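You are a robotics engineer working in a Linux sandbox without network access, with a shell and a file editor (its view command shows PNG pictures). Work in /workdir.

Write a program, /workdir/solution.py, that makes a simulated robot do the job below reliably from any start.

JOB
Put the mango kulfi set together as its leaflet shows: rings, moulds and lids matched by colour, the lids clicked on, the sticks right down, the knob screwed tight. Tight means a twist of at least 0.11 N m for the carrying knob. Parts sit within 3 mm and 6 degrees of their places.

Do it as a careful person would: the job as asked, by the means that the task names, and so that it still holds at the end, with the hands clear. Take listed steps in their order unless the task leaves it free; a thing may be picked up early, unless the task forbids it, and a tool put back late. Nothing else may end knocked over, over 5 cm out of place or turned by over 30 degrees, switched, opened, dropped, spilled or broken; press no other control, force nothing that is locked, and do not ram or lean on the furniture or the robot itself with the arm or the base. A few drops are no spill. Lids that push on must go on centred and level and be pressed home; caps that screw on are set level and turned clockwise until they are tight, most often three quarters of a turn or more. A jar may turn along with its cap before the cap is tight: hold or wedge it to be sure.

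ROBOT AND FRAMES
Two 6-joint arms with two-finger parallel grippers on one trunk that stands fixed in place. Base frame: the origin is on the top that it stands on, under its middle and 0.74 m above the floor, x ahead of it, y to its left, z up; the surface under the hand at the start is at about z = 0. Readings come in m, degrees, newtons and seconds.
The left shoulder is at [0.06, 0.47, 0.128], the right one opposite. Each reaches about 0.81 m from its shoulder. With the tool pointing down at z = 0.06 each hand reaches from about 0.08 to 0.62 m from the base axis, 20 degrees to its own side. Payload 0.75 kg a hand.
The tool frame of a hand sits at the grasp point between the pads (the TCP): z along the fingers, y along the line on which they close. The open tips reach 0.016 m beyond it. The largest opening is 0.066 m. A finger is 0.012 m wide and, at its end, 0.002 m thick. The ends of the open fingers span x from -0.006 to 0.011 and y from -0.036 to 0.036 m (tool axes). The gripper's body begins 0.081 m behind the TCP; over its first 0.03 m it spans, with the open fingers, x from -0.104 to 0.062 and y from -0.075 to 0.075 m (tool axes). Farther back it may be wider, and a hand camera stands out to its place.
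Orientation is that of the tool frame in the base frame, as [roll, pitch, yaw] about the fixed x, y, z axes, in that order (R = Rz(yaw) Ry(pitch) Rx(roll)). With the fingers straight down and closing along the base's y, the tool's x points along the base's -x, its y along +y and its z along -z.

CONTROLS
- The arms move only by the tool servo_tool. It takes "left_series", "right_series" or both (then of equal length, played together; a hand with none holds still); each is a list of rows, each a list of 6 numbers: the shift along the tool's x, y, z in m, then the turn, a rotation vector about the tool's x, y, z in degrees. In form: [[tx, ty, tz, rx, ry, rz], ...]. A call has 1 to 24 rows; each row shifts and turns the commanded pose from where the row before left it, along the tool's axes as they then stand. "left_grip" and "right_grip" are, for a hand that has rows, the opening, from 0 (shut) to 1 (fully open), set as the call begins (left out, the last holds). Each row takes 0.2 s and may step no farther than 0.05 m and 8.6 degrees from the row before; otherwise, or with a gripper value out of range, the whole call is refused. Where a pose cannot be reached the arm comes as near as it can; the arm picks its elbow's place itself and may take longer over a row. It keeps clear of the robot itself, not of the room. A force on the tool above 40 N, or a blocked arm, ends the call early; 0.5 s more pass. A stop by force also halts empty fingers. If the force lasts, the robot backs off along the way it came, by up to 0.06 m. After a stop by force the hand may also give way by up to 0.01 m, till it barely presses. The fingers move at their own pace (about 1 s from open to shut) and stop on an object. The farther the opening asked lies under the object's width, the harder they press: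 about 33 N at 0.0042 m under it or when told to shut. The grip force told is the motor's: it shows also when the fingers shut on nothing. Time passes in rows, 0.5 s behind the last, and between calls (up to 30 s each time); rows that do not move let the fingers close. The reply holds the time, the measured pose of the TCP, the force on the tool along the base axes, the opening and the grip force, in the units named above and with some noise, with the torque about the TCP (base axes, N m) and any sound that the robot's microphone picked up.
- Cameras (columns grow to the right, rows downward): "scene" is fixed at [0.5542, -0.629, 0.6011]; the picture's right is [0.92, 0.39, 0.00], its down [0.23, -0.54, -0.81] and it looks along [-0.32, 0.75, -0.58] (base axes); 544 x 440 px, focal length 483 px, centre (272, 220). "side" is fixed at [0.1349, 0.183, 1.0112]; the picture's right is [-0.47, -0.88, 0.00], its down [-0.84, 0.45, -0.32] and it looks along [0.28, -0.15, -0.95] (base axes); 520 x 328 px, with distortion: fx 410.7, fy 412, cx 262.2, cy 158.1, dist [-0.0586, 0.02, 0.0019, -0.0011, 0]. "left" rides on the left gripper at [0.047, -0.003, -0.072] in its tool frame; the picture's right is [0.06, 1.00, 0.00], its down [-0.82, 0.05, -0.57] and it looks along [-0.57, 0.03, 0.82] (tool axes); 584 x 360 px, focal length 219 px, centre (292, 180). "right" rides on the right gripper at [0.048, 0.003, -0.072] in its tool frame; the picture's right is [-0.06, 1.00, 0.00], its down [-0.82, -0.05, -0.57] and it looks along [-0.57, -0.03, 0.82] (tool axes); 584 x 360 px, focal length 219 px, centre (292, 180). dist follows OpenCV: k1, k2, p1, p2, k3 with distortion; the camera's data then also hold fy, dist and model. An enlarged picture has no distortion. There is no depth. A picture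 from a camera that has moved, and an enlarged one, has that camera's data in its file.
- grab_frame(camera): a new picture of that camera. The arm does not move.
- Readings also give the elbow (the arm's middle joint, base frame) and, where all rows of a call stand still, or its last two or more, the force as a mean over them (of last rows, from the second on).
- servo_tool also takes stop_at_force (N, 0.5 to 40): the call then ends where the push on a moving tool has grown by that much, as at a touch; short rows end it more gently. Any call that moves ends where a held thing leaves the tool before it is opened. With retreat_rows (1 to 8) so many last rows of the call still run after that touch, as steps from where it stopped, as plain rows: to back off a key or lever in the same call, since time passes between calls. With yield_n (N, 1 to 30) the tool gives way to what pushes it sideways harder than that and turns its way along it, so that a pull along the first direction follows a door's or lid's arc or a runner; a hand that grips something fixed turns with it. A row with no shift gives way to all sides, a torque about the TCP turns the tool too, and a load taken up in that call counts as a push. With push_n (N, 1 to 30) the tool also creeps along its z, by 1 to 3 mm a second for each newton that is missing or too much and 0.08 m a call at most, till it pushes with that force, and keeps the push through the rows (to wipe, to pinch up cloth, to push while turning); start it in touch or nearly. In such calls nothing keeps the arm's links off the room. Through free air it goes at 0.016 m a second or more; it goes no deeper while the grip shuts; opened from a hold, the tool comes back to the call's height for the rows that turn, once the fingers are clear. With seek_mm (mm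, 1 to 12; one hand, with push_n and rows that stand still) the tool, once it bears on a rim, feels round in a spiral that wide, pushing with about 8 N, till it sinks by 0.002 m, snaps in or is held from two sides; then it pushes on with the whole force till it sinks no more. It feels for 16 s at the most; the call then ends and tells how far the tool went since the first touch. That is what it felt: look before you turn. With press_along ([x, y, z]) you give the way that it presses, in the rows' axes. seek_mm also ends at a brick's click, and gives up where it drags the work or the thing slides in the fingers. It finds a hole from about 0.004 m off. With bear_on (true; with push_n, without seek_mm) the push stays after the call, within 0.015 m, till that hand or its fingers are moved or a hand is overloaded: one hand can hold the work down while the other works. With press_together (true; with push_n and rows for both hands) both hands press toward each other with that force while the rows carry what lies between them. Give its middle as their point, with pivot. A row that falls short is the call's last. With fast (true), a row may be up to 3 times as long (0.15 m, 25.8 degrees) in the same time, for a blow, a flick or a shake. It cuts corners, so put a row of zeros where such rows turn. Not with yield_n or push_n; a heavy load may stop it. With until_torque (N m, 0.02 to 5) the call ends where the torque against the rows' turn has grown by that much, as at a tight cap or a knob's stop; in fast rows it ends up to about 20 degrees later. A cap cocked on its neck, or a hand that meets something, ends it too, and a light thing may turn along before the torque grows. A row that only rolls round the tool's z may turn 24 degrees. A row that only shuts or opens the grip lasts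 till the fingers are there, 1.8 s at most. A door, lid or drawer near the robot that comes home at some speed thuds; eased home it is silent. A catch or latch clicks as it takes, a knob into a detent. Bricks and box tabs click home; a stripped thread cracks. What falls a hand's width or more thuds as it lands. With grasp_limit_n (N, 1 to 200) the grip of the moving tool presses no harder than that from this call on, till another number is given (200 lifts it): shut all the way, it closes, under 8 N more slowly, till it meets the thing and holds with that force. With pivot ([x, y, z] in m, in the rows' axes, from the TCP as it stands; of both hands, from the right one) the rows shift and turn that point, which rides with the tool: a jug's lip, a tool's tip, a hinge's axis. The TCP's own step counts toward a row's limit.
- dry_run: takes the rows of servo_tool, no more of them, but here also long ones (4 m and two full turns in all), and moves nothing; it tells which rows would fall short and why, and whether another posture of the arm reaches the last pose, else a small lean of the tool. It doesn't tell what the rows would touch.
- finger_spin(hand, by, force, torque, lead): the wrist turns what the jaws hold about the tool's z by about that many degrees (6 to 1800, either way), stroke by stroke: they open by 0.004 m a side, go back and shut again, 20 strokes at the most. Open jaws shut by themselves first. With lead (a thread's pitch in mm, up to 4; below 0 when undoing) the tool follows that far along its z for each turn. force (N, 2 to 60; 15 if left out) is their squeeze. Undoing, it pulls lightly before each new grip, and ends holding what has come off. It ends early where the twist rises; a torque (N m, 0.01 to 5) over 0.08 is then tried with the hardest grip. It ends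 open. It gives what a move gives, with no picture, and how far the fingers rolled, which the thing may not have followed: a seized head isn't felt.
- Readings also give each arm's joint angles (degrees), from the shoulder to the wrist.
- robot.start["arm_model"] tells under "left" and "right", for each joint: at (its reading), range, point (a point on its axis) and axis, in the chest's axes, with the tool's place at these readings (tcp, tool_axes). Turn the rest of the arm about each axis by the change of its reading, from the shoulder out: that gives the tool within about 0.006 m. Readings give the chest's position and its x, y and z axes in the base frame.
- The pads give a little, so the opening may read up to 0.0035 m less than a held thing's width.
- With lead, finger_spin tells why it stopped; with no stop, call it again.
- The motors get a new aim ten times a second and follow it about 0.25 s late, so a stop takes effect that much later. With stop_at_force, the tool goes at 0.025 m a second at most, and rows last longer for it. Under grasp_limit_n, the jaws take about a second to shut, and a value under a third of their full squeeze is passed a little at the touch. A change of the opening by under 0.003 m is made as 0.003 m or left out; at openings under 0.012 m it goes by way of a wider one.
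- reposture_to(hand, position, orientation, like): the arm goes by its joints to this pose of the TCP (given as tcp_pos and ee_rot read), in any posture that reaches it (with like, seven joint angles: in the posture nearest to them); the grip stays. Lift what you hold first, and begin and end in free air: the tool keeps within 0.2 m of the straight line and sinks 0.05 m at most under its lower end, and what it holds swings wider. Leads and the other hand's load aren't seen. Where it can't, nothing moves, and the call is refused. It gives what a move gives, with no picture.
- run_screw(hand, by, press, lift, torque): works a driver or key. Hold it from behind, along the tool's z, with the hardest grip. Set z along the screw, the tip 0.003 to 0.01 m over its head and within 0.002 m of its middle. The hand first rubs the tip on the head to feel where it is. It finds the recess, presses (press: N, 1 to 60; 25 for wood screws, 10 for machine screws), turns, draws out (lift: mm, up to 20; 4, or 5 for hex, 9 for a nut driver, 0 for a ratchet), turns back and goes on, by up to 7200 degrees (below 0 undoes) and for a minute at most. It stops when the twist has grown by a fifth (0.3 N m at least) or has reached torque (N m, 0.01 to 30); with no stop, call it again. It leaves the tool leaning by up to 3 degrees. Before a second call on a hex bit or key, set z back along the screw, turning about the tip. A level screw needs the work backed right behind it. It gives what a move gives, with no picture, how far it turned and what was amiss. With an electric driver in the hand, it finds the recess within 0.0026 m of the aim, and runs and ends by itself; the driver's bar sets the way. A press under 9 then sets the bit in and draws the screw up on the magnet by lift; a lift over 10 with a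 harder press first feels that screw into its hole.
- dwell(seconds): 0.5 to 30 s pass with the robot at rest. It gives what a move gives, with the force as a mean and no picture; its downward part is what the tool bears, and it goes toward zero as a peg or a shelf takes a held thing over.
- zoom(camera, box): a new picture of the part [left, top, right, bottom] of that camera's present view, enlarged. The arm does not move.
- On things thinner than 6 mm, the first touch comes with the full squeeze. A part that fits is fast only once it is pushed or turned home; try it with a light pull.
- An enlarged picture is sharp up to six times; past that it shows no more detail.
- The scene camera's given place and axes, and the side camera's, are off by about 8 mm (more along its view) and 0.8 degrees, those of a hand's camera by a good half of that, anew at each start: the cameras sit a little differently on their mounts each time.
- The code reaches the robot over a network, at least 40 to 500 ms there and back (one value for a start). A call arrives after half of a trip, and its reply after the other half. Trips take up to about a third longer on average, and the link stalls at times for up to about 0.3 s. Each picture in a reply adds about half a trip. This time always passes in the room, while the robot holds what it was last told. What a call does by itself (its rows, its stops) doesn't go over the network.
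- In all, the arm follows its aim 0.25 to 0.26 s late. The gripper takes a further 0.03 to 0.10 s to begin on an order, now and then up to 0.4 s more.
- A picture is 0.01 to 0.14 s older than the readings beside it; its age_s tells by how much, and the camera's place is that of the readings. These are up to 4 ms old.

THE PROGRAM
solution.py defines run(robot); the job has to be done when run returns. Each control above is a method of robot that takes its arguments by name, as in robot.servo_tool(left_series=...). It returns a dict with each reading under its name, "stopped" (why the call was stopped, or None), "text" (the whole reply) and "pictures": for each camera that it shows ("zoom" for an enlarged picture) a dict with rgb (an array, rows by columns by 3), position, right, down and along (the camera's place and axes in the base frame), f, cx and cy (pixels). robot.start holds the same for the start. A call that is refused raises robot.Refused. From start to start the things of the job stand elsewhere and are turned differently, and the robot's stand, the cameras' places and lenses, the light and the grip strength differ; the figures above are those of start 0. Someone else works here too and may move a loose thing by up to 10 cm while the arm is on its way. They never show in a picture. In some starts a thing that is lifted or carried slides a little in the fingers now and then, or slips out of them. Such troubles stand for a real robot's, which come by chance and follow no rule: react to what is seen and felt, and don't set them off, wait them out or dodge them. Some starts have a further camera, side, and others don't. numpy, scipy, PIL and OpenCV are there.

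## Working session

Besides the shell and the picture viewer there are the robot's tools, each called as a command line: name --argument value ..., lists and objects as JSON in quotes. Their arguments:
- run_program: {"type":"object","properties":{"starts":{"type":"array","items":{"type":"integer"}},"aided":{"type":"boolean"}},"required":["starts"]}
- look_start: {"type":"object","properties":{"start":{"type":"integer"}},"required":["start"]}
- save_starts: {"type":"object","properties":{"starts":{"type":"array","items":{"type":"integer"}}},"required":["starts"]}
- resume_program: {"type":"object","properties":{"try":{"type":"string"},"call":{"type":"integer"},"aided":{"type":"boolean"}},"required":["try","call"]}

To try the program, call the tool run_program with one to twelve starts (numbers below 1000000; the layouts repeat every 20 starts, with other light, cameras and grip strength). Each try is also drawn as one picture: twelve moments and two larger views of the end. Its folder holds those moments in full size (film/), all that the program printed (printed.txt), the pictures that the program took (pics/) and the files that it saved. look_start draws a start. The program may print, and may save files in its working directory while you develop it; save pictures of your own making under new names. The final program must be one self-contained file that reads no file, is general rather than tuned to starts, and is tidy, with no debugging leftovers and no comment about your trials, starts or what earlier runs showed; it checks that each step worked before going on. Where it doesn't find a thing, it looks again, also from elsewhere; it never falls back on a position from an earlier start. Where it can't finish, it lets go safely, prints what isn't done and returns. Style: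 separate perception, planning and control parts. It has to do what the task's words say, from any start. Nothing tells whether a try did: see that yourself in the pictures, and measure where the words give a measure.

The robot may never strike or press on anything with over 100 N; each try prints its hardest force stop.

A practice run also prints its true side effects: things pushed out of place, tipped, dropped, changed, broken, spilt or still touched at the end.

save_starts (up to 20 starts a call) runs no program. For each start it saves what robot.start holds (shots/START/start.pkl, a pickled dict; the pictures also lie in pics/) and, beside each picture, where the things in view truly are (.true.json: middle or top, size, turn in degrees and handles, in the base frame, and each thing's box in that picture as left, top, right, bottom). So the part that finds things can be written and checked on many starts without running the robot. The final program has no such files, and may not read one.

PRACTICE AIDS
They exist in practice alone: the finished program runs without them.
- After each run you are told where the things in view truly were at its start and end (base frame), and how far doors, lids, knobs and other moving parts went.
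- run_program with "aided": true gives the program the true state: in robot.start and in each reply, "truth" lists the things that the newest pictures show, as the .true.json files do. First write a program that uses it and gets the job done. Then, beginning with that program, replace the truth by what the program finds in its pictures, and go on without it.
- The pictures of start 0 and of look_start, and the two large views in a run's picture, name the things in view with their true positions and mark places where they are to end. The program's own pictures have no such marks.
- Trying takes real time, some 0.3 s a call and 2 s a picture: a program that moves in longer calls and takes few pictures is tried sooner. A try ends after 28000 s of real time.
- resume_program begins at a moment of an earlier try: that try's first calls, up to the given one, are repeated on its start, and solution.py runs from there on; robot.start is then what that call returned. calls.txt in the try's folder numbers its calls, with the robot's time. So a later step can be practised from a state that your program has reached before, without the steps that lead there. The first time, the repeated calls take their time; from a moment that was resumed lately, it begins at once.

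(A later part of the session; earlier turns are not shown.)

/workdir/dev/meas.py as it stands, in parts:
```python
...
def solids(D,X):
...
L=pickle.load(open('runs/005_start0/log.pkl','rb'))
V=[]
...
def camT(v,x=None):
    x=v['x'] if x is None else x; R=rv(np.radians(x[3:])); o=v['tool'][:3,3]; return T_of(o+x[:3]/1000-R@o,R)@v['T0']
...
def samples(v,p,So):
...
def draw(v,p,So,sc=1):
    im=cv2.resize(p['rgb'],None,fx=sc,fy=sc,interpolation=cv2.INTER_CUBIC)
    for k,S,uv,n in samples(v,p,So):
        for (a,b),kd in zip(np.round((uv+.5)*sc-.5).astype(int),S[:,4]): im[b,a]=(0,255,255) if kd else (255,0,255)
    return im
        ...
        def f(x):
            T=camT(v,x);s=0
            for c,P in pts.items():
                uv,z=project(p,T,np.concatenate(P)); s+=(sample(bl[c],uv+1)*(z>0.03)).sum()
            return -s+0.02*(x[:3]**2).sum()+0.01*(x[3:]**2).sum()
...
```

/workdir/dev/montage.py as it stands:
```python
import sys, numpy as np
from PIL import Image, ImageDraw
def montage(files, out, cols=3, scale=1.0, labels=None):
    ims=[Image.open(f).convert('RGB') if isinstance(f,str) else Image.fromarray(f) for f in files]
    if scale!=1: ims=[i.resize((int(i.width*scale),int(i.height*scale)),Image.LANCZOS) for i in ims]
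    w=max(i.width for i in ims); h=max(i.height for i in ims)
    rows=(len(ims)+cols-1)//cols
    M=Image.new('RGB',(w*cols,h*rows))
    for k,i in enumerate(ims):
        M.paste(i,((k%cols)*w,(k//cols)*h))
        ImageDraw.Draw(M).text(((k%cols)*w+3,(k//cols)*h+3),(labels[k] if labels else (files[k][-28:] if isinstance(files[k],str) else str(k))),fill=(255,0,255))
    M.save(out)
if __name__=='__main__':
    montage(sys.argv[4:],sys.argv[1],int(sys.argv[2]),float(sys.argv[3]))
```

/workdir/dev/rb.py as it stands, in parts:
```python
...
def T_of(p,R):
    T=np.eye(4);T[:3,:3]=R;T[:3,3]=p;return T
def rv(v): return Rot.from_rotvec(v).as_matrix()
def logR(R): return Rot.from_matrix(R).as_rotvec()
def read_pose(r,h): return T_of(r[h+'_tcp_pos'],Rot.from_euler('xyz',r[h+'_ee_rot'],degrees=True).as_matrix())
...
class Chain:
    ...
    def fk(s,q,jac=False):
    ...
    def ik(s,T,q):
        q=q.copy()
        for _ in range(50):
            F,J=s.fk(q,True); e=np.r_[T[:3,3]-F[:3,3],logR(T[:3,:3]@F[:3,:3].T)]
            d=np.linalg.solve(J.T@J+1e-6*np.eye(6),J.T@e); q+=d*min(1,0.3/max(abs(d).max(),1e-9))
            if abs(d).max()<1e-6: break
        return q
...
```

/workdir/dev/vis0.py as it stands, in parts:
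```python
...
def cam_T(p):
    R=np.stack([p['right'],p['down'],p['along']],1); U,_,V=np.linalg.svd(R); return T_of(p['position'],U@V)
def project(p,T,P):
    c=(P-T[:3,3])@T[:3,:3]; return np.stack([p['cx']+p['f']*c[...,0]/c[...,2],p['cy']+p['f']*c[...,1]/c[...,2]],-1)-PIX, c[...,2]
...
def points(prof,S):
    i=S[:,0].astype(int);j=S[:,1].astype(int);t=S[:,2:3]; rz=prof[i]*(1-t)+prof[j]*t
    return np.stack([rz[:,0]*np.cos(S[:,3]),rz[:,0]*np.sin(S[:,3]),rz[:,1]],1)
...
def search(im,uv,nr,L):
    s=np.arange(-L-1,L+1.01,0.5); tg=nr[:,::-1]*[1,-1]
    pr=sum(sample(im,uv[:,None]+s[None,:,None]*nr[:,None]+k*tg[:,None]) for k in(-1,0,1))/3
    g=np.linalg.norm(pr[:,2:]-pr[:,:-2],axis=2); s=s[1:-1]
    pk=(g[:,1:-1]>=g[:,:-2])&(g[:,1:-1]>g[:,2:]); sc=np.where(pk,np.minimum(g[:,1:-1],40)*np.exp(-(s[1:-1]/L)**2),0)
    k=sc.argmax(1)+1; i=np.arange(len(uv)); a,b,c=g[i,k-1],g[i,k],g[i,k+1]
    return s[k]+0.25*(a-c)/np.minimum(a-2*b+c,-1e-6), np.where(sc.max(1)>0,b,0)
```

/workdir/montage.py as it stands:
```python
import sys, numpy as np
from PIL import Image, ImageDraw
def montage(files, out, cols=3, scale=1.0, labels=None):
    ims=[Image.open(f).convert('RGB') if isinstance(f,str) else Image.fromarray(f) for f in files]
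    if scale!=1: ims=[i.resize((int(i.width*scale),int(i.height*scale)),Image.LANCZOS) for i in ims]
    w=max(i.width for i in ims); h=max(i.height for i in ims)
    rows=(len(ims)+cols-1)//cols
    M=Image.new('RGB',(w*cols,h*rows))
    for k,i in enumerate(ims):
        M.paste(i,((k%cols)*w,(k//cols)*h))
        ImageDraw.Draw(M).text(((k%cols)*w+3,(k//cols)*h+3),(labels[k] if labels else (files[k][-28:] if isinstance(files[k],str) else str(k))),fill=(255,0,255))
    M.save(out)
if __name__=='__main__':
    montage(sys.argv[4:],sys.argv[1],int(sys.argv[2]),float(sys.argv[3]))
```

View /workdir/view/m1.png

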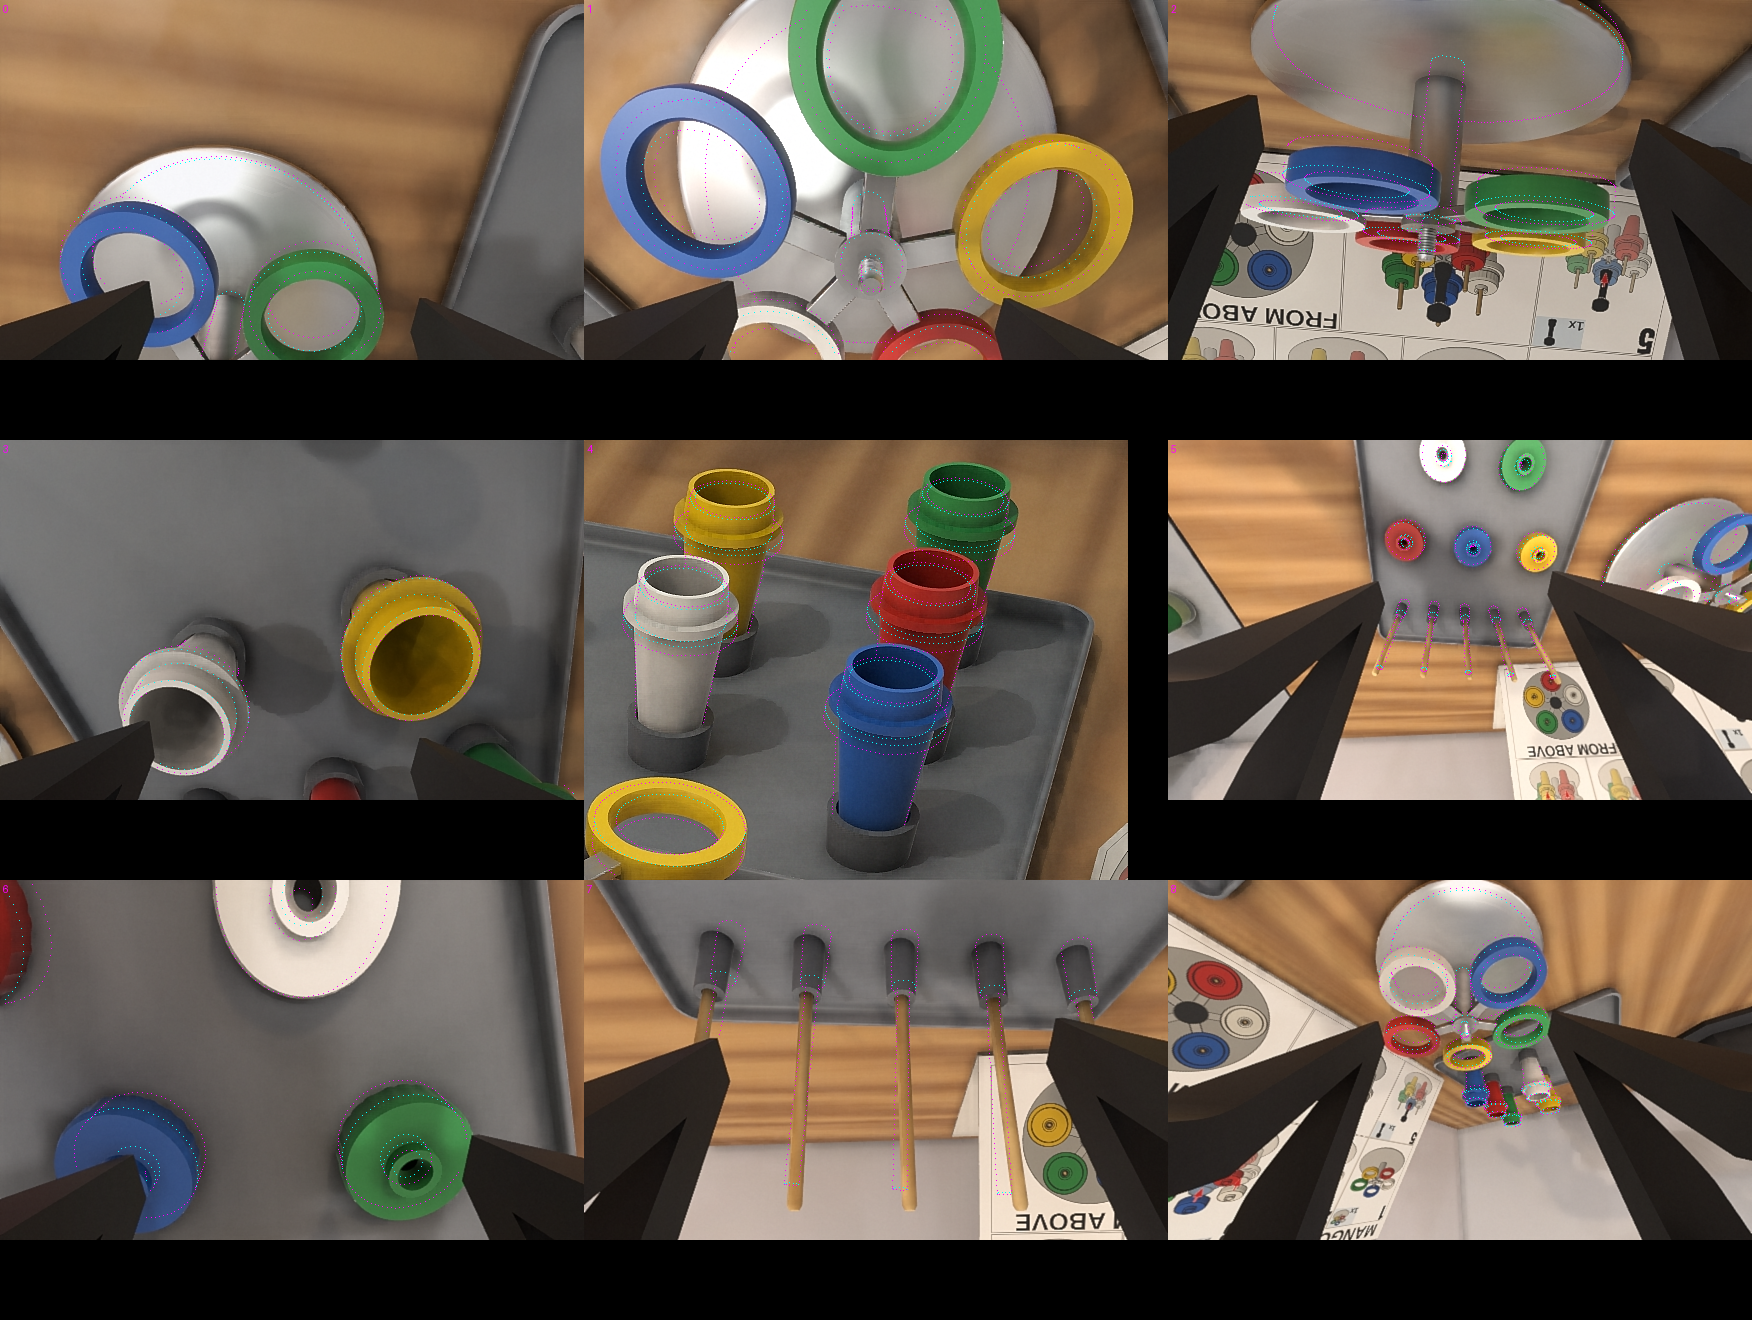

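```bash
cd /workdir; cat > dev/ba.py <<'E'
from meas import *
import meas, scipy.sparse as sp
def ba(D,X,V,ranges,fixed,sig=3.0,X0=None):
    D0=dict(D); X0=X0 or {k:list(v) for k,v in X.items()}
    keys=[('D',k,0) for k in D if k not in fixed]+[('X',k,i) for k in X for i in range(len(X[k]))]
    def bump(key,d):
        if key[0]=='D': D[key[1]]+=d
        else: X[key[1]][key[2]]+=d
    for Lr in ranges:
        So=solids(D,X); obs=[]
        for vi,v in enumerate(V):
            for p in v['pics']:
                for k,S,uv,n in samples(v,p,So):
                    Lp=int(min(14,max(2,Lr*max(1,p['f']/np.linalg.norm(camT(v)[:3,3]-So[k][1])/1000))))
                    d,g=search(p['im'],uv,n,Lp); ok=g>5
                    obs.append((vi,p,k,S[ok],(uv+d[:,None]*n)[ok],n[ok],np.minimum(g[ok]/25,1),Lp))
        for it in range(3):
            So=solids(D,X); dS=[]
            for key in keys:
                bump(key,0.01); S2=solids(D,X); bump(key,-0.01)
                dS.append([((b[1]-a[1])/0.01,(b[2]-a[2])/0.01) for a,b in zip(So,S2)])
            act=[[j for j in range(len(keys)) if abs(dS[j][k][0]).max()+abs(dS[j][k][1]).max()>0] for k in range(len(So))]
            N=len(keys)+6*len(V); H=np.zeros((N,N)); b=np.zeros(N); res=[]
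            Ts=[[camT(v)]+[camT(v,v['x']+0.01*e) for e in np.eye(6)] for v in V]
            for vi,p,k,S,e,n,w,Lp in obs:
                if not len(S): continue
                P=points(So[k][2],S)+So[k][1]; f=lambda T,P:((project(p,T,P)[0]-e)*n).sum(1); r=f(Ts[vi][0],P)
                J=[(f(T,P)-r)/0.01 for T in Ts[vi][1:]]+[(f(Ts[vi][0],P+0.01*(points(dS[j][k][1],S)+dS[j][k][0]))-r)/0.01 for j in act[k]]
                J=np.array(J).T; idx=list(range(len(keys)+6*vi,len(keys)+6*vi+6))+act[k]; ww=w/(1+(r/(0.2*Lp))**2)/max(0.5,0.2*Lp)**2*0.3
                H[np.ix_(idx,idx)]+=J.T@(J*ww[:,None]); b[idx]-=J.T@(r*ww); res.append(r)
            for j,key in enumerate(keys):
                s=sig if key[0]=='D' else (10 if key[1]=='knob' or key[2]==2 else 0.1)
                H[j,j]+=1/s**2; b[j]-=((D[key[1]]-D0[key[1]]) if key[0]=='D' else X[key[1]][key[2]]-X0[key[1]][key[2]])/s**2
            for vi in range(len(V)):
                for a in range(6): j=len(keys)+6*vi+a; H[j,j]+=1/(5 if a<3 else 2)**2
            d=np.linalg.solve(H,b)
            for j,key in enumerate(keys): bump(key,d[j])
            for vi,v in enumerate(V): v['x']=v['x']+d[len(keys)+6*vi:][:6]
        r=np.concatenate(res); print(Lr,len(r),'med',np.median(abs(r)).round(3),flush=True)
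    print({k:round(float(v),2) for k,v in D.items()}); print({k:np.round(v,1).tolist() for k,v in X.items()})
    return H
if __name__=='__main__':
    D,X,xs=pickle.load(open('dev/fit0.pkl','rb'))
    for v,x in zip(V,xs): v['x']=x
    D.update(bR=85,rc=58,lR=21.5,lh=15); X={k:[float(a) for a in v] for k,v in X.items()}
    ba(D,X,V,[8,8,6,6,5,4,3,3,2,2,1.5],{'mH','sH','lH'})
    pickle.dump((D,X,[v['x'] for v in V]),open('dev/fit1.pkl','wb')); So=solids(D,X)
    for i,v in enumerate(V): print(i,v['h'],v['x'].round(1))
    montage([draw(V[i],V[i]['pics'][j],So) for i,j in((3,1),(8,1),(14,1),(19,0),(19,1),(18,0),(23,1),(27,1),(29,0))],'view/m1.png',3)
E
time python3 dev/ba.py
```

```text
8 32951 med 1.771
8 33786 med 1.137
6 34247 med 0.565
6 32974 med 0.421
5 32677 med 0.367
4 33009 med 0.333
3 30128 med 0.31
3 29326 med 0.295
2 29178 med 0.259
2 29729 med 0.241
1.5 29435 med 0.23
{'bR': 85.56, 'bh': 9.98, 'pR': 11.9, 'hubR': 12.01, 'hubz': 80.23, 'hubz0': 77.15, 'stR': 3.74, 'stz': 93.44, 'rc': 55.96, 'rR': 27.04, 'rr': 20.07, 'rz1': 80.16, 'rz0': 69.61, 'mb': 11.04, 'mt': 18.43, 'mc': 22.44, 'mz0': 66.08, 'mz1': 66.22, 'mn': 22.57, 'mn2': 15.36, 'mi': 15.5, 'mH': 82.0, 'soR': 15.5, 'soz': 20.0, 'lR': 21.67, 'lh': 16.16, 'lb': 8.49, 'lH': 22.0, 'lf': 5.57, 'ld': 5.29, 'lfz': 15.64, 'sR': 2.95, 'sH': 130.0, 'hR': 7.62, 'hR2': 6.88, 'hz': 30.12, 'kR': 11.53, 'kz1': 13.67, 'kz2': 26.16, 'ks': 6.88, 'kz3': 72.0, 'kz4': 74.04, 'kh': 15.7, 'kz5': 89.0, 'kh2': 15.34, 'kH': 87.54}
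{'stand': [370.7, 74.9, -154.1], 'm_red': [449.2, 324.1], 'm_yellow': [358.8, 362.9], 'm_green': [448.0, 404.1], 'm_blue': [450.3, 244.0], 'm_white': [359.9, 282.9], 'l_red': [317.8, -269.8], 'l_yellow': [337.8, -110.9], 'l_green': [248.3, -139.8], 'l_blue': [327.8, -190.2], 'l_white': [238.2, -219.3], 's_0': [433.3, -112.9], 's_1': [427.9, -157.7], 's_2': [422.0, -202.2], 's_3': [416.2, -246.7], 's_4': [410.8, -291.3], 'knob': [269.4, 321.8]}
0 left [-5.4  3.1  8.5  0.9 -0.8  2.3]
1 left [-5.5  2.7  8.5  0.8 -0.7  2. ]
2 left [-2.6  9.   8.3  0.7 -0.7  2. ]
3 left [-2.9  8.4  8.1  0.7 -0.8  2.1]
4 left [ 3.7 10.8  8.1  0.6 -0.6  2.1]
5 left [-3.7  9.6  4.5 -0.1 -0.1  1.8]
6 left [-5.2  6.2  6.7 -0.2 -0.7  2.2]
7 left [-6.   3.6  6.7 -0.6 -0.7  2. ]
8 left [-7.5 -0.1  4.4 -1.7 -0.9  1.4]
9 left [-7.5 -0.1  4.5 -1.7 -0.7  1.4]
10 left [-7.7 -0.4  4.2 -1.7 -0.9  1.4]
11 left [-5.3  2.8  8.2  0.  -0.9  2.2]
12 left [-5.5  4.3  7.   1.1 -0.5  2.2]
13 left [-6.   3.5  6.9  1.2 -0.3  2. ]
14 left [-5.6  5.9  6.8  1.1 -0.4  1.9]
15 left [-4.2  9.9  5.8  0.6 -0.9  1.8]
16 left [-6.4  6.5  3.5  0.3 -0.   1.8]
17 left [-5.5  3.6  7.4  1.2 -0.4  1.8]
18 left [-5.   4.4  7.6  1.1 -0.4  2.1]
19 scene [ 5.4  2.5 -5.2 -0.3  0.8 -0.1]
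20 right [ 2.6 -4.3 -9.9  1.7  2.5  1.5]
21 right [  3.   -5.2 -10.5   1.4   2.3   0.6]
22 right [  4.3  -2.4 -10.4   1.7   2.6   0.3]
23 right [  3.8  -0.4 -10.7   1.3   3.1   0.2]
24 right [ 7.2 -0.9 -9.9  0.7  2.2  0.3]
25 right [  4.8  -5.8 -11.4   1.2   2.3   0.9]
26 right [ 6.  -0.2 -9.6  2.1  2.4  1.3]
27 right [ 11.4 -12.9 -11.4  -0.8   1.7  -0.7]
28 right [  6.2   0.4 -10.4   0.7   2.8   1.3]
29 right [  8.5   0.6 -10.5   0.6   2.4   1.2]
30 right [  8.3  -5.1 -13.   -0.6   2.5   1.3]
31 right [  8.4  -6.9 -12.7  -0.6   2.5   1.2]
32 right [  8.9  -3.1 -12.9  -0.7   2.4   1.5]
real	0m28.921s
user	0m28.899s
sys	0m0.260s
```

```bash
cd /workdir; cat > dev/ba2.py <<'E'
from ba import *
D,X,xs=pickle.load(open('dev/fit1.pkl','rb'))
for v,x in zip(V,xs): v['x']=x
D.update(mb=11.5,mt=18.5,mc=22.5,mz0=65,mz1=68,mn=18.5,mn2=18,mi=16,ld=3.5,lfz=14,kz3=72,kz4=76,kh=15.5,kz5=88,kh2=13.5,kH=90)
ba(D,X,V,[1.5,1.5,1,1,1,1,1],{'mH','sH','lH'},sig=1.0)
pickle.dump((D,X,[v['x'] for v in V]),open('dev/fit2.pkl','wb')); So=solids(D,X)
def crop(i,j,box,sc):
    im=draw(V[i],V[i]['pics'][j],So,sc); return im[box[1]*sc:box[3]*sc,box[0]*sc:box[2]*sc]
montage([crop(19,1,(110,0,410,250),2),crop(19,1,(244,90,544,340),2),crop(14,1,(200,110,500,360),2),crop(23,1,(284,110,584,360),2),crop(8,1,(120,40,420,290),2),crop(8,0,(384,80,584,247),3)],'view/m1.png',3)
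E
time python3 dev/ba2.py
```

```text
1.5 33259 med 0.236
1.5 33472 med 0.234
1 33321 med 0.228
1 33318 med 0.223
1 33240 med 0.216
1 33224 med 0.213
1 33201 med 0.212
{'bR': 85.56, 'bh': 9.91, 'pR': 11.92, 'hubR': 12.01, 'hubz': 80.16, 'hubz0': 77.1, 'stR': 3.74, 'stz': 93.43, 'rc': 55.96, 'rR': 27.03, 'rr': 20.1, 'rz1': 80.1, 'rz0': 69.53, 'mb': 11.04, 'mt': 18.47, 'mc': 22.5, 'mz0': 66.0, 'mz1': 66.02, 'mn': 18.71, 'mn2': 17.62, 'mi': 15.34, 'mH': 82.0, 'soR': 15.5, 'soz': 20.0, 'lR': 21.63, 'lh': 16.15, 'lb': 8.5, 'lH': 22.0, 'lf': 5.58, 'ld': 3.49, 'lfz': 14.78, 'sR': 2.96, 'sH': 130.0, 'hR': 7.65, 'hR2': 6.87, 'hz': 30.05, 'kR': 11.64, 'kz1': 13.25, 'kz2': 26.1, 'ks': 6.89, 'kz3': 72.0, 'kz4': 74.04, 'kh': 15.72, 'kz5': 86.38, 'kh2': 14.87, 'kH': 87.89}
{'stand': [370.7, 74.9, -154.1], 'm_red': [449.2, 324.1], 'm_yellow': [358.7, 362.8], 'm_green': [448.0, 404.1], 'm_blue': [450.4, 244.1], 'm_white': [359.9, 282.9], 'l_red': [317.7, -269.7], 'l_yellow': [337.8, -110.8], 'l_green': [248.3, -139.8], 'l_blue': [327.8, -190.2], 'l_white': [238.3, -219.3], 's_0': [433.4, -112.9], 's_1': [427.8, -157.6], 's_2': [422.0, -202.2], 's_3': [416.3, -246.7], 's_4': [410.7, -291.4], 'knob': [269.4, 321.6]}
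real	0m17.906s
user	0m17.922s
sys	0m0.216s
```

View /workdir/view/m1.png

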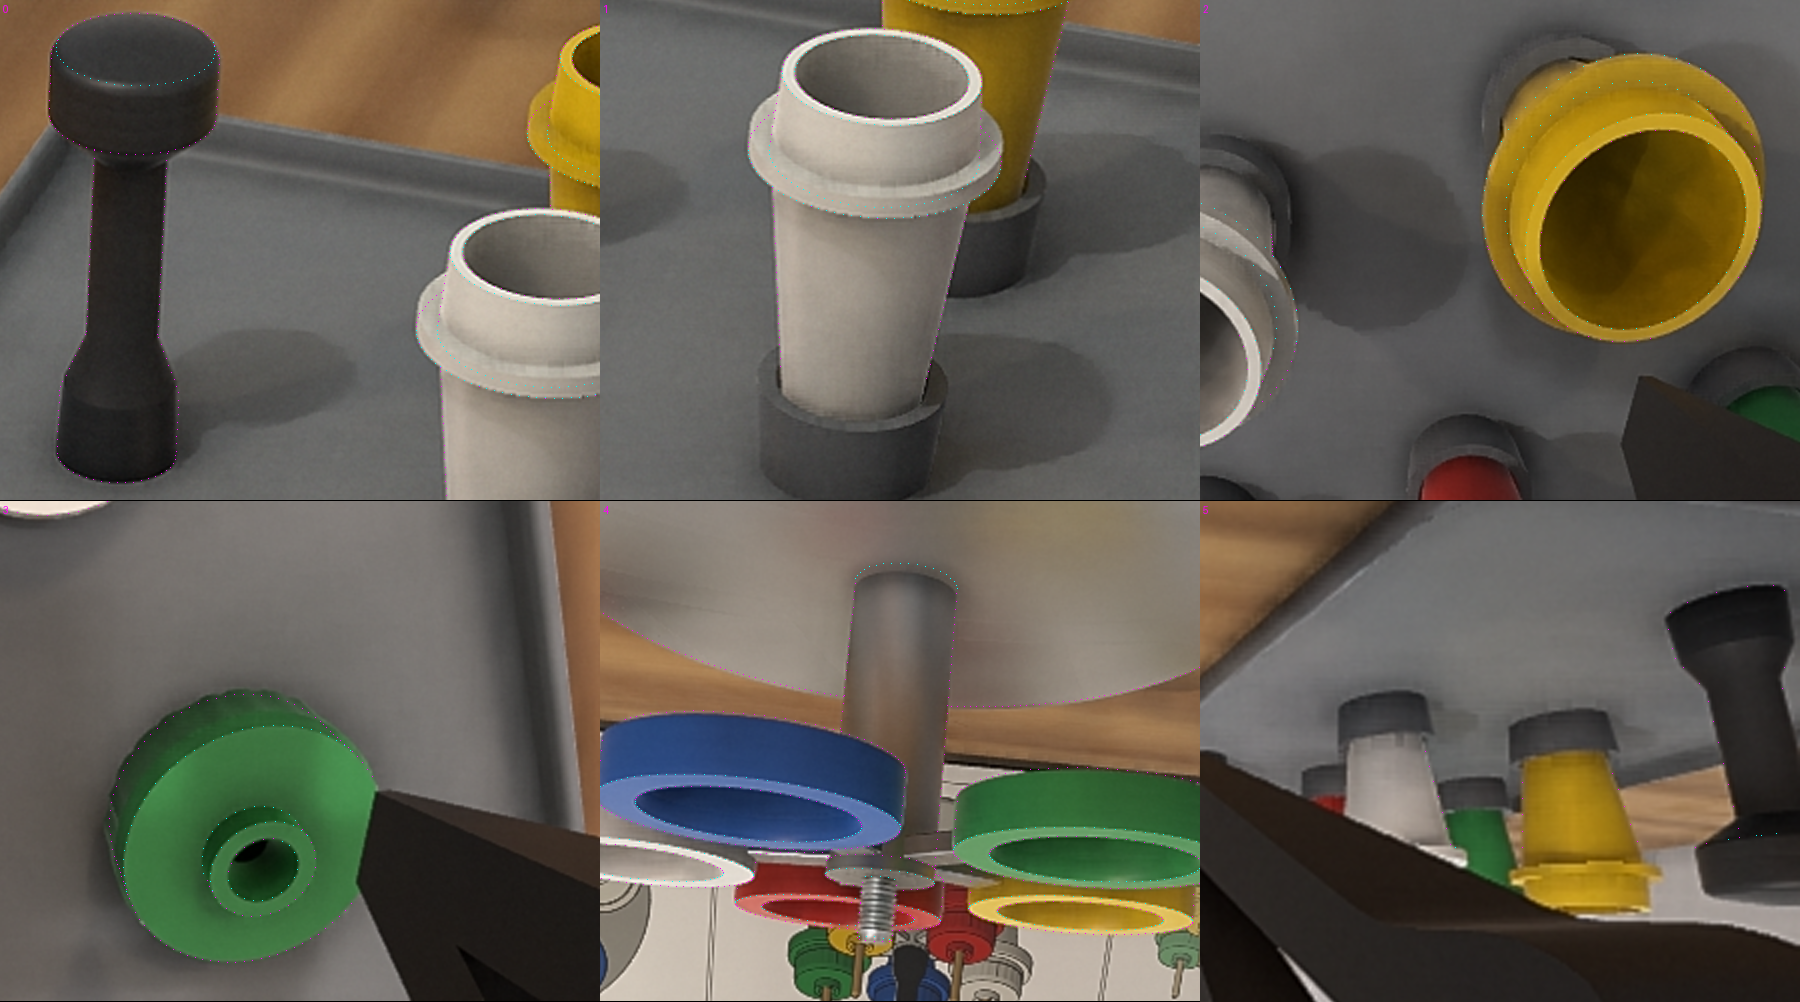

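```bash
cd /workdir
cat > dev/kin.py <<'E'
from meas import *
from scipy.optimize import least_squares
D,X,xs=pickle.load(open('dev/fit2.pkl','rb'))
for v,x in zip(V,xs): v['x']=x
for h in('left','right'):
    ch=Chain(L['start'],h); W=[v for i,v in enumerate(V) if v['h']==h and i!=27]
    for v in W: v['qq']=ch.ik(v['tool'],v['q']); v['X']=np.linalg.inv(v['tool'])@v['T0']; v['dq']=v['qq']-ch.ik(v['cmd'],v['qq'])
    print(h,'X',W[0]['X'][:3,3],W[-1]['X'][:3,3],np.degrees(np.mean([v['qq']-v['q'] for v in W],0)))
    def grav(q):
        T,J=ch.fk(q,True); _,Jw=ch.fk(q,True); return J[2]
    def model(p,v,mode):
        q=v['qq']+np.radians(p[:6])
        if mode>=1: q=q+np.radians(p[12:18])*grav(v['qq'])/0.3
        if mode>=2: q=q+p[18:24]*v['dq']
        return ch.fk(q)@T_of(p[6:9]/1000,rv(np.radians(p[9:12])))@v['X']
    for mode in(0,1,2):
        def res(p,raw=False):
            o=[]
            for v in W:
                A=model(p,v,mode)@np.linalg.inv(v['X']);B=camT(v)@np.linalg.inv(v['X']); o.append(np.r_[(B[:3,3]-A[:3,3])*1000,np.degrees(logR(B[:3,:3]@A[:3,:3].T))])
            o=np.array(o)
            return o if raw else np.r_[(o/[.5,.5,.5,.15,.15,.15]).ravel(),p[:6]/3,p[6:9]/6,p[9:12]/0.5,p[12:18]/2,p[18:]/1]
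        s=least_squares(res,np.zeros(24)); o=res(s.x,True)
        print('mode',mode,s.x.reshape(4,6).round(2).tolist(),'rms',np.sqrt((o**2).mean(0)).round(2))
        if mode==1: print(o.round(1))
E
python3 dev/kin.py
```

```text
left X [ 0.049  -0.0035 -0.0707] [ 0.0488 -0.0039 -0.0703] [ 0.0031  0.0096 -0.0288 -0.0118  0.0053 -0.0091]
mode 0 [[0.1, -0.19, -0.16, -1.1, 0.36, 2.32], [7.36, 1.29, -5.7, -0.08, 0.14, -0.06], [0.0, 0.0, 0.0, 0.0, 0.0, 0.0], [0.0, 0.0, 0.0, 0.0, 0.0, 0.0]] rms [0.38 0.47 0.58 0.16 0.11 0.03]
mode 1 [[0.1, 0.14, -0.63, -1.11, 0.42, 2.31], [7.36, 1.32, -5.8, -0.04, 0.08, -0.06], [0.0, 0.2, -0.42, -0.27, 0.14, -0.0], [0.0, 0.0, 0.0, 0.0, 0.0, 0.0]] rms [0.33 0.44 0.53 0.14 0.12 0.03]
[[-0.  -0.3  0.1  0.2  0.1  0. ]
 [-0.4 -0.5  0.2  0.2  0.2 -0. ]
 [-0.1  0.7 -0.1 -0.1  0.1 -0. ]
 [-0.4  0.1 -0.7 -0.1  0.1 -0. ]
 [ 0.8  1.  -0.6 -0.2  0.3 -0. ]
 [ 0.   0.7 -0.  -0.3  0.1  0. ]
 [ 0.2  0.4  0.5 -0.1  0.   0. ]
 [ 0.   0.2  0.9 -0.   0.1  0. ]
 [-0.2  0.   0.4 -0.1 -0.  -0.1]
 [-0.2  0.1  0.5 -0.1  0.2 -0.1]
 [-0.3 -0.2  0.3 -0.1  0.  -0. ]
 [ 0.4  0.4  1.1  0.1  0.1  0. ]
 [ 0.5 -0.1 -0.2  0.1 -0.  -0. ]
 [ 0.2 -0.8 -0.4  0.2 -0.  -0. ]
 [-0.2 -0.6 -0.6  0.1 -0.1 -0. ]
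 [ 0.1 -0.  -1.1 -0.  -0.  -0. ]
 [ 0.6 -0.2 -0.4 -0.  -0.1 -0. ]
 [-0.1 -0.3 -0.1  0.2 -0.1 -0.1]
 [ 0.3  0.   0.4  0.1 -0.  -0. ]]
mode 2 [[0.09, 0.12, -0.63, -1.1, 0.41, 2.3], [7.33, 1.3, -5.86, -0.04, 0.07, -0.06], [0.0, 0.19, -0.43, -0.24, 0.15, -0.0], [0.0, -0.02, 0.01, -0.02, -0.01, 0.02]] rms [0.33 0.44 0.52 0.14 0.12 0.03]
right X [ 0.0481  0.0038 -0.0725] [ 0.0469  0.0037 -0.0724] [-0.0216  0.0011 -0.0195  0.023  -0.0037 -0.0431]
mode 0 [[-1.31, 0.58, -0.36, 2.88, 1.35, -2.78], [-5.06, -4.49, 8.51, -0.68, -0.78, -0.08], [0.0, 0.0, 0.0, 0.0, 0.0, 0.0], [0.0, 0.0, 0.0, 0.0, 0.0, 0.0]] rms [0.84 0.7  0.47 0.07 0.04 0.03]
mode 1 [[-1.32, 0.71, -0.47, 2.93, 1.4, -2.81], [-5.19, -4.6, 8.84, -0.64, -0.87, -0.08], [0.0, 0.09, -0.03, -0.56, -0.83, 0.0], [0.0, 0.0, 0.0, 0.0, 0.0, 0.0]] rms [0.75 0.64 0.44 0.1  0.08 0.02]
[[ 0.6  0.3  0.2  0.1  0.1  0. ]
 [ 1.1  0.1 -0.2  0.2  0.1  0. ]
 [ 0.4  0.1  0.1 -0.   0.  -0. ]
 [-0.1 -1.1 -0.2 -0.1  0.   0. ]
 [ 1.1 -0.1 -0.4  0.1 -0.1 -0. ]
 [ 1.2  0.6 -0.1  0.1 -0.  -0. ]
 [ 0.2  0.8  1.1 -0.  -0.   0. ]
 [-0.9 -0.5  0.3 -0.  -0.1 -0. ]
 [-0.9 -0.1  0.1  0.2 -0.1 -0. ]
 [-0.3 -0.7 -0.7 -0.1 -0.  -0. ]
 [ 0.  -0.8 -0.4 -0.1 -0.  -0. ]
 [-0.9 -1.1 -0.5 -0.  -0.1 -0. ]]
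mode 2 [[-1.32, 0.87, -0.55, 2.96, 1.33, -2.81], [-5.3, -4.75, 8.46, -0.6, -0.87, -0.08], [-0.0, 0.19, -0.16, -0.25, -0.19, 0.0], [-0.01, 0.03, 0.04, -0.08, 0.25, -0.01]] rms [0.63 0.61 0.42 0.12 0.08 0.03]
```

```bash
cd /workdir; cat > dev/t1.py <<'E'
from meas import *
for e in L['log']:
    if e['name']=='grab_frame': print(list(e['reply']), e['reply']['text'][:300]); break
for e in L['log']:
    if e['name']=='zoom': print(list(e['reply']), e['args'], {k:v for k,v in e['reply']['pictures']['zoom'].items() if k in('f','cx','cy')}); break
for v in V:
    if v['h']!='scene':
        X=np.linalg.inv(v['tool'])@v['T0']; print(v['h'],(X[:3,3]*1000).round(1),np.degrees(logR(X[:3,:3])).round(2), np.degrees(v['q']).round(0), [(p['position']-v['pics'][0]['position'])*1000 for p in v['pics'][1:]])
for s in range(0,20,3):
    st=pickle.load(open(f'shots/{s}/start.pkl','rb'))
    for h in('left','right'):
        X=np.linalg.inv(read_pose(st,h))@cam_T(st['pictures'][h]); print(s,h,(X[:3,3]*1000).round(1),np.degrees(logR(X[:3,:3])).round(2))
E
python3 dev/t1.py
```

```text
['stopped', 'text', 'taken', 'pictures'] taken
['stopped', 'text', '1.95 times; it has an f, cx and cy of its own', 'pictures'] {'camera': 'left', 'box': [142, 0, 442, 185]} {'f': 426.8, 'cx': 292.0, 'cy': 350.3}
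left [ 49.   -3.5 -70.7] [-28.07 -26.51  83.51] [57. 17. 74. -0. 90. 57.] []
left [ 48.9  -3.6 -70.5] [-28.03 -26.53  83.52] [57. 17. 83. -0. 79. 57.] [array([0., 0., 0.])]
left [ 48.1  -4.6 -70.5] [-28.11 -26.57  83.48] [53. 17. 84. -0. 79.  8.] []
left [ 48.3  -4.4 -70.7] [-28.05 -26.51  83.48] [52. 30. 65. -0. 85.  7.] [array([0., 0., 0.])]
left [ 46.5  -4.4 -70.5] [-28.14 -26.55  83.54] [ 48.  23.  72.   0.  86. -42.] []
left [ 48.1  -4.3 -70.5] [-28.1  -26.5   83.56] [ 56.  -6. 113.  -5.  54.  14.] []
left [ 48.8  -3.9 -70.7] [-28.08 -26.49  83.53] [ 68.   4.  92. -12.  74.  50.] []
left [ 49.1  -3.9 -71.1] [-28.11 -26.45  83.47] [ 79.   4. 102. -20.  68.  76.] []
left [ 49.3  -3.8 -71.9] [-28.02 -26.4   83.52] [ 89.  14. 106. -44.  67. 110.] [array([0., 0., 0.])]
left [ 49.   -3.8 -71.9] [-28.06 -26.38  83.53] [ 89.  14. 106. -45.  67. 110.] [array([0. , 0.1, 0. ])]
left [ 49.   -3.8 -71.9] [-28.08 -26.35  83.51] [ 89.  14. 106. -45.  67. 110.] []
left [ 49.4  -3.7 -70.9] [-28.02 -26.46  83.49] [ 76.   9.  86. -10.  84.  76.] []
left [ 48.9  -3.6 -70.6] [-27.94 -26.49  83.54] [ 36. -12. 105.   0.  87.  36.] []
left [ 49.   -3.5 -70.7] [-28.   -26.49  83.49] [ 28.  -7. 109.   0.  78.  28.] []
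left [ 48.6  -3.7 -70.7] [-28.01 -26.47  83.5 ] [ 27.  -2. 111.   1.  71.   6.] [array([0., 0., 0.])]
left [ 47.8  -4.2 -70.7] [-28.02 -26.51  83.55] [ 22.   4. 103.   0.  74. -23.] []
left [ 48.8  -3.9 -71.1] [-27.98 -26.48  83.49] [ 29. -32. 139.  -3.  54.  10.] []
left [ 49.   -3.6 -70.5] [-28.03 -26.53  83.48] [ 35. -16. 126.   0.  69.  35.] [array([0. , 0. , 0.1])]
left [ 48.8  -3.9 -70.3] [-28.05 -26.46  83.53] [ 38. -21. 118.   0.  84.  38.] []
right [ 48.1   3.8 -72.5] [-26.75 -28.58  90.11] [47. -0. 92.  0. 88. 47.] []
right [ 47.9   3.9 -72.9] [-26.83 -28.59  90.12] [ 51.   2. 109.   0.  69.  51.] [array([0., 0., 0.])]
right [ 47.7   3.6 -72.8] [-26.82 -28.48  90.1 ] [ 49.   6. 109.   0.  65.  19.] []
right [ 47.3   3.7 -73.1] [-26.72 -28.47  90.12] [ 54.   6. 111.  -0.  63.  -5.] [array([ 0. ,  0. , -0.1])]
right [ 46.8   4.  -72.8] [-26.76 -28.51  90.16] [ 52. -20. 134.  -6.  46.  15.] []
right [ 47.8   3.8 -72.8] [-26.78 -28.58  90.09] [47.  3. 99. -7. 72. 48.] []
right [ 47.1   3.7 -72.8] [-26.8  -28.48  90.11] [37. 11. 87.  1. 72. -3.] []
right [ 47.5   3.7 -72.9] [-26.9  -28.47  90.07] [ 62.  -4. 120. -39.  53.  83.] [array([0., 0., 0.])]
right [ 46.9   3.7 -72.4] [-26.84 -28.48  90.18] [60. 14. 81. -0. 70.  0.] []
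right [ 46.6   3.8 -72.3] [-26.81 -28.51  90.16] [60. 20. 76. -0. 59.  0.] []
right [ 46.8   3.8 -73. ] [-26.76 -28.49  90.14] [ 78.  20.  71. -12.  80.  49.] []
right [ 47.3   3.8 -72.7] [-26.81 -28.53  90.15] [80. 28. 65. -9. 82. 61.] []
right [ 46.9   3.7 -72.4] [-26.77 -28.5   90.15] [ 81.  21.  66. -12.  78.  37.] []
0 left [ 48.8  -3.9 -70.5] [-28.   -26.42  83.52]
0 right [ 48.    3.8 -72.8] [-26.8  -28.56  90.11]
3 left [ 45.4  -3.1 -70.7] [-28.01 -26.35  83.77]
3 right [ 47.7   1.8 -72.9] [-26.84 -28.47  90.31]
6 left [ 47.7  -1.6 -70.6] [-28.04 -26.52  83.54]
6 right [ 46.6   2.7 -72.7] [-26.87 -28.59  90.1 ]
9 left [ 47.6  -4.3 -71. ] [-28.25 -26.54  83.64]
9 right [ 48.    2.8 -72.2] [-27.1  -28.62  90.29]
12 left [ 46.   -2.1 -70.7] [-28.14 -26.33  83.66]
12 right [ 47.    2.1 -72.9] [-26.96 -28.44  90.22]
15 left [ 47.5  -1.8 -70.9] [-28.05 -26.41  83.58]
15 right [ 46.6   2.6 -72.3] [-26.86 -28.47  90.22]
18 left [ 46.4  -2.  -70.7] [-28.04 -26.49  83.61]
18 right [ 46.9   2.4 -72.7] [-26.87 -28.53  90.16]
```

```bash
cd /workdir; cat > dev/kin2.py <<'E'
from meas import *
from scipy.optimize import least_squares
D,X,xs=pickle.load(open('dev/fit2.pkl','rb'))
for v,x in zip(V,xs): v['x']=x
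for h in('left','right'):
    ch=Chain(L['start'],h); W=[v for i,v in enumerate(V) if v['h']==h and i!=27]
    for v in W: v['qq']=ch.ik(v['tool'],v['q']); v['X']=np.linalg.inv(v['tool'])@v['T0']
    A=np.concatenate([np.c_[v['tool'][:3,:3],np.eye(3)] for v in W]); y=np.concatenate([v['T0'][:3,3]-v['tool'][:3,3] for v in W]); s=np.linalg.lstsq(A,y)[0]; print(h,s*1000,(A@s-y).std()*1000)
    X0=W[0]['X'].copy(); X0[:3,3]=s[:3]
    def model(p,v,mode):
        q=v['qq']+np.radians(p[:6])
        if mode>=1: q=q+np.radians(p[12:18])*ch.fk(q,True)[1][2]/0.3
        return T_of(p[18:21]/1000,rv(np.radians(p[21:24])))@ch.fk(q)@T_of(p[6:9]/1000,rv(np.radians(p[9:12])))@X0
    for mode,sb in((0,0.001),(1,0.001),(0,0.3),(1,0.3)):
        def res(p,raw=False):
            o=[]
            for v in W:
                A=model(p,v,mode)@np.linalg.inv(X0);B=camT(v)@np.linalg.inv(X0); o.append(np.r_[(B[:3,3]-A[:3,3])*1000,np.degrees(logR(B[:3,:3]@A[:3,:3].T))])
            o=np.array(o)
            return o if raw else np.r_[(o/[.3,.3,.3,.1,.1,.1]).ravel(),p[:6]/3,p[6:9]/6,p[9:12]/0.5,p[12:18]/2,p[18:21]/3,p[21:]/sb]
        s=least_squares(res,np.zeros(24)); o=res(s.x,True)
        print('mode',mode,s.x.reshape(4,6).round(2).tolist(),'rms',np.sqrt((o**2).mean(0)).round(2))
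E
python3 dev/kin2.py
```

```text
left [ 47.4694  -2.7592 -71.411   -1.5192  -0.8444  -0.8141] 0.14662417136435932
mode 0 [[0.24, -0.32, -0.18, -1.08, 0.49, 2.42], [7.88, 0.96, -6.48, -0.12, 0.19, -0.07], [0.0, -0.0, 0.0, -0.0, -0.0, -0.0], [0.18, -0.48, -2.45, -0.0, 0.0, -0.0]] rms [0.31 0.26 0.59 0.15 0.11 0.03]
mode 1 [[0.2, 0.15, -0.7, -1.07, 0.41, 2.4], [7.78, 1.09, -5.5, -0.09, 0.11, -0.07], [0.0, 0.22, -0.48, -0.24, 0.09, -0.0], [-0.49, -0.26, -0.51, -0.0, 0.0, 0.0]] rms [0.31 0.27 0.55 0.13 0.11 0.04]
mode 0 [[0.34, -0.46, -0.11, -1.17, 0.47, 2.51], [8.73, 1.14, -6.14, -0.26, -0.19, -0.07], [0.0, -0.0, 0.0, 0.0, -0.0, 0.0], [-0.24, -0.81, 0.04, 0.0, 0.55, 0.01]] rms [0.09 0.08 0.13 0.03 0.06 0.03]
mode 1 [[0.34, -0.38, -0.3, -1.18, 0.45, 2.51], [8.7, 1.16, -5.89, -0.24, -0.2, -0.07], [-0.0, 0.03, -0.19, -0.12, 0.1, 0.0], [-0.31, -0.79, 0.47, 0.01, 0.54, 0.01]] rms [0.09 0.09 0.11 0.03 0.05 0.03]
right [ 47.7519   3.1858 -70.6631  -0.2183   0.6192   2.1354] 0.1476265124740597
mode 0 [[-1.04, 0.48, -0.51, 2.96, 1.58, -2.55], [-4.82, -2.77, 8.98, -0.64, -0.78, -0.07], [-0.0, -0.0, 0.0, -0.0, 0.0, 0.0], [2.96, -1.9, 1.06, -0.0, -0.0, 0.0]] rms [0.21 0.17 0.4  0.08 0.05 0.03]
mode 1 [[-0.98, -0.02, -0.09, 2.93, 1.56, -2.49], [-4.84, -2.79, 7.86, -0.63, -0.68, -0.07], [0.0, -0.22, 0.3, 0.49, -0.0, 0.0], [3.51, -1.58, -0.79, -0.0, -0.0, 0.0]] rms [0.18 0.15 0.37 0.07 0.06 0.03]
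mode 0 [[-1.22, 0.43, -0.37, 3.05, 1.56, -2.56], [-5.01, -2.71, 8.96, -0.74, -0.68, -0.07], [-0.0, 0.0, -0.0, -0.0, -0.0, 0.0], [2.52, -1.95, 0.12, -0.02, -0.25, 0.17]] rms [0.11 0.13 0.2  0.06 0.04 0.05]
mode 1 [[-1.21, 0.36, -0.39, 3.03, 1.56, -2.54], [-5.0, -2.69, 8.17, -0.75, -0.63, -0.07], [-0.0, -0.02, -0.04, 0.41, 0.43, 0.0], [2.55, -2.0, -0.93, -0.05, -0.24, 0.18]] rms [0.11 0.12 0.2  0.05 0.03 0.05]
```

```bash
cd /workdir
cat > dev/t2.py <<'E'
from meas import *
ims=[]
for i in(8,10,9,23):
    im=np.clip((V[i]['pics'][0]['rgb']/255.)**0.5*255,0,255).astype(np.uint8); im=cv2.resize(im[120:],None,fx=1.5,fy=1.5,interpolation=cv2.INTER_CUBIC)
    for x in range(0,584,50): im[::6,int(x*1.5)]=(0,255,255); cv2.putText(im,str(x),(int(x*1.5),20),0,0.35,(0,255,255))
    for y in range(150,360,50): im[int((y-120)*1.5),::6]=(0,255,255); cv2.putText(im,str(y),(0,int((y-120)*1.5)),0,0.35,(0,255,255))
    ims.append(im); print(V[i]['op'])
montage(ims,'view/m1.png',2)
E
python3 dev/t2.py
```

```text
0.0661
0.0329
0.0
0.0661
```

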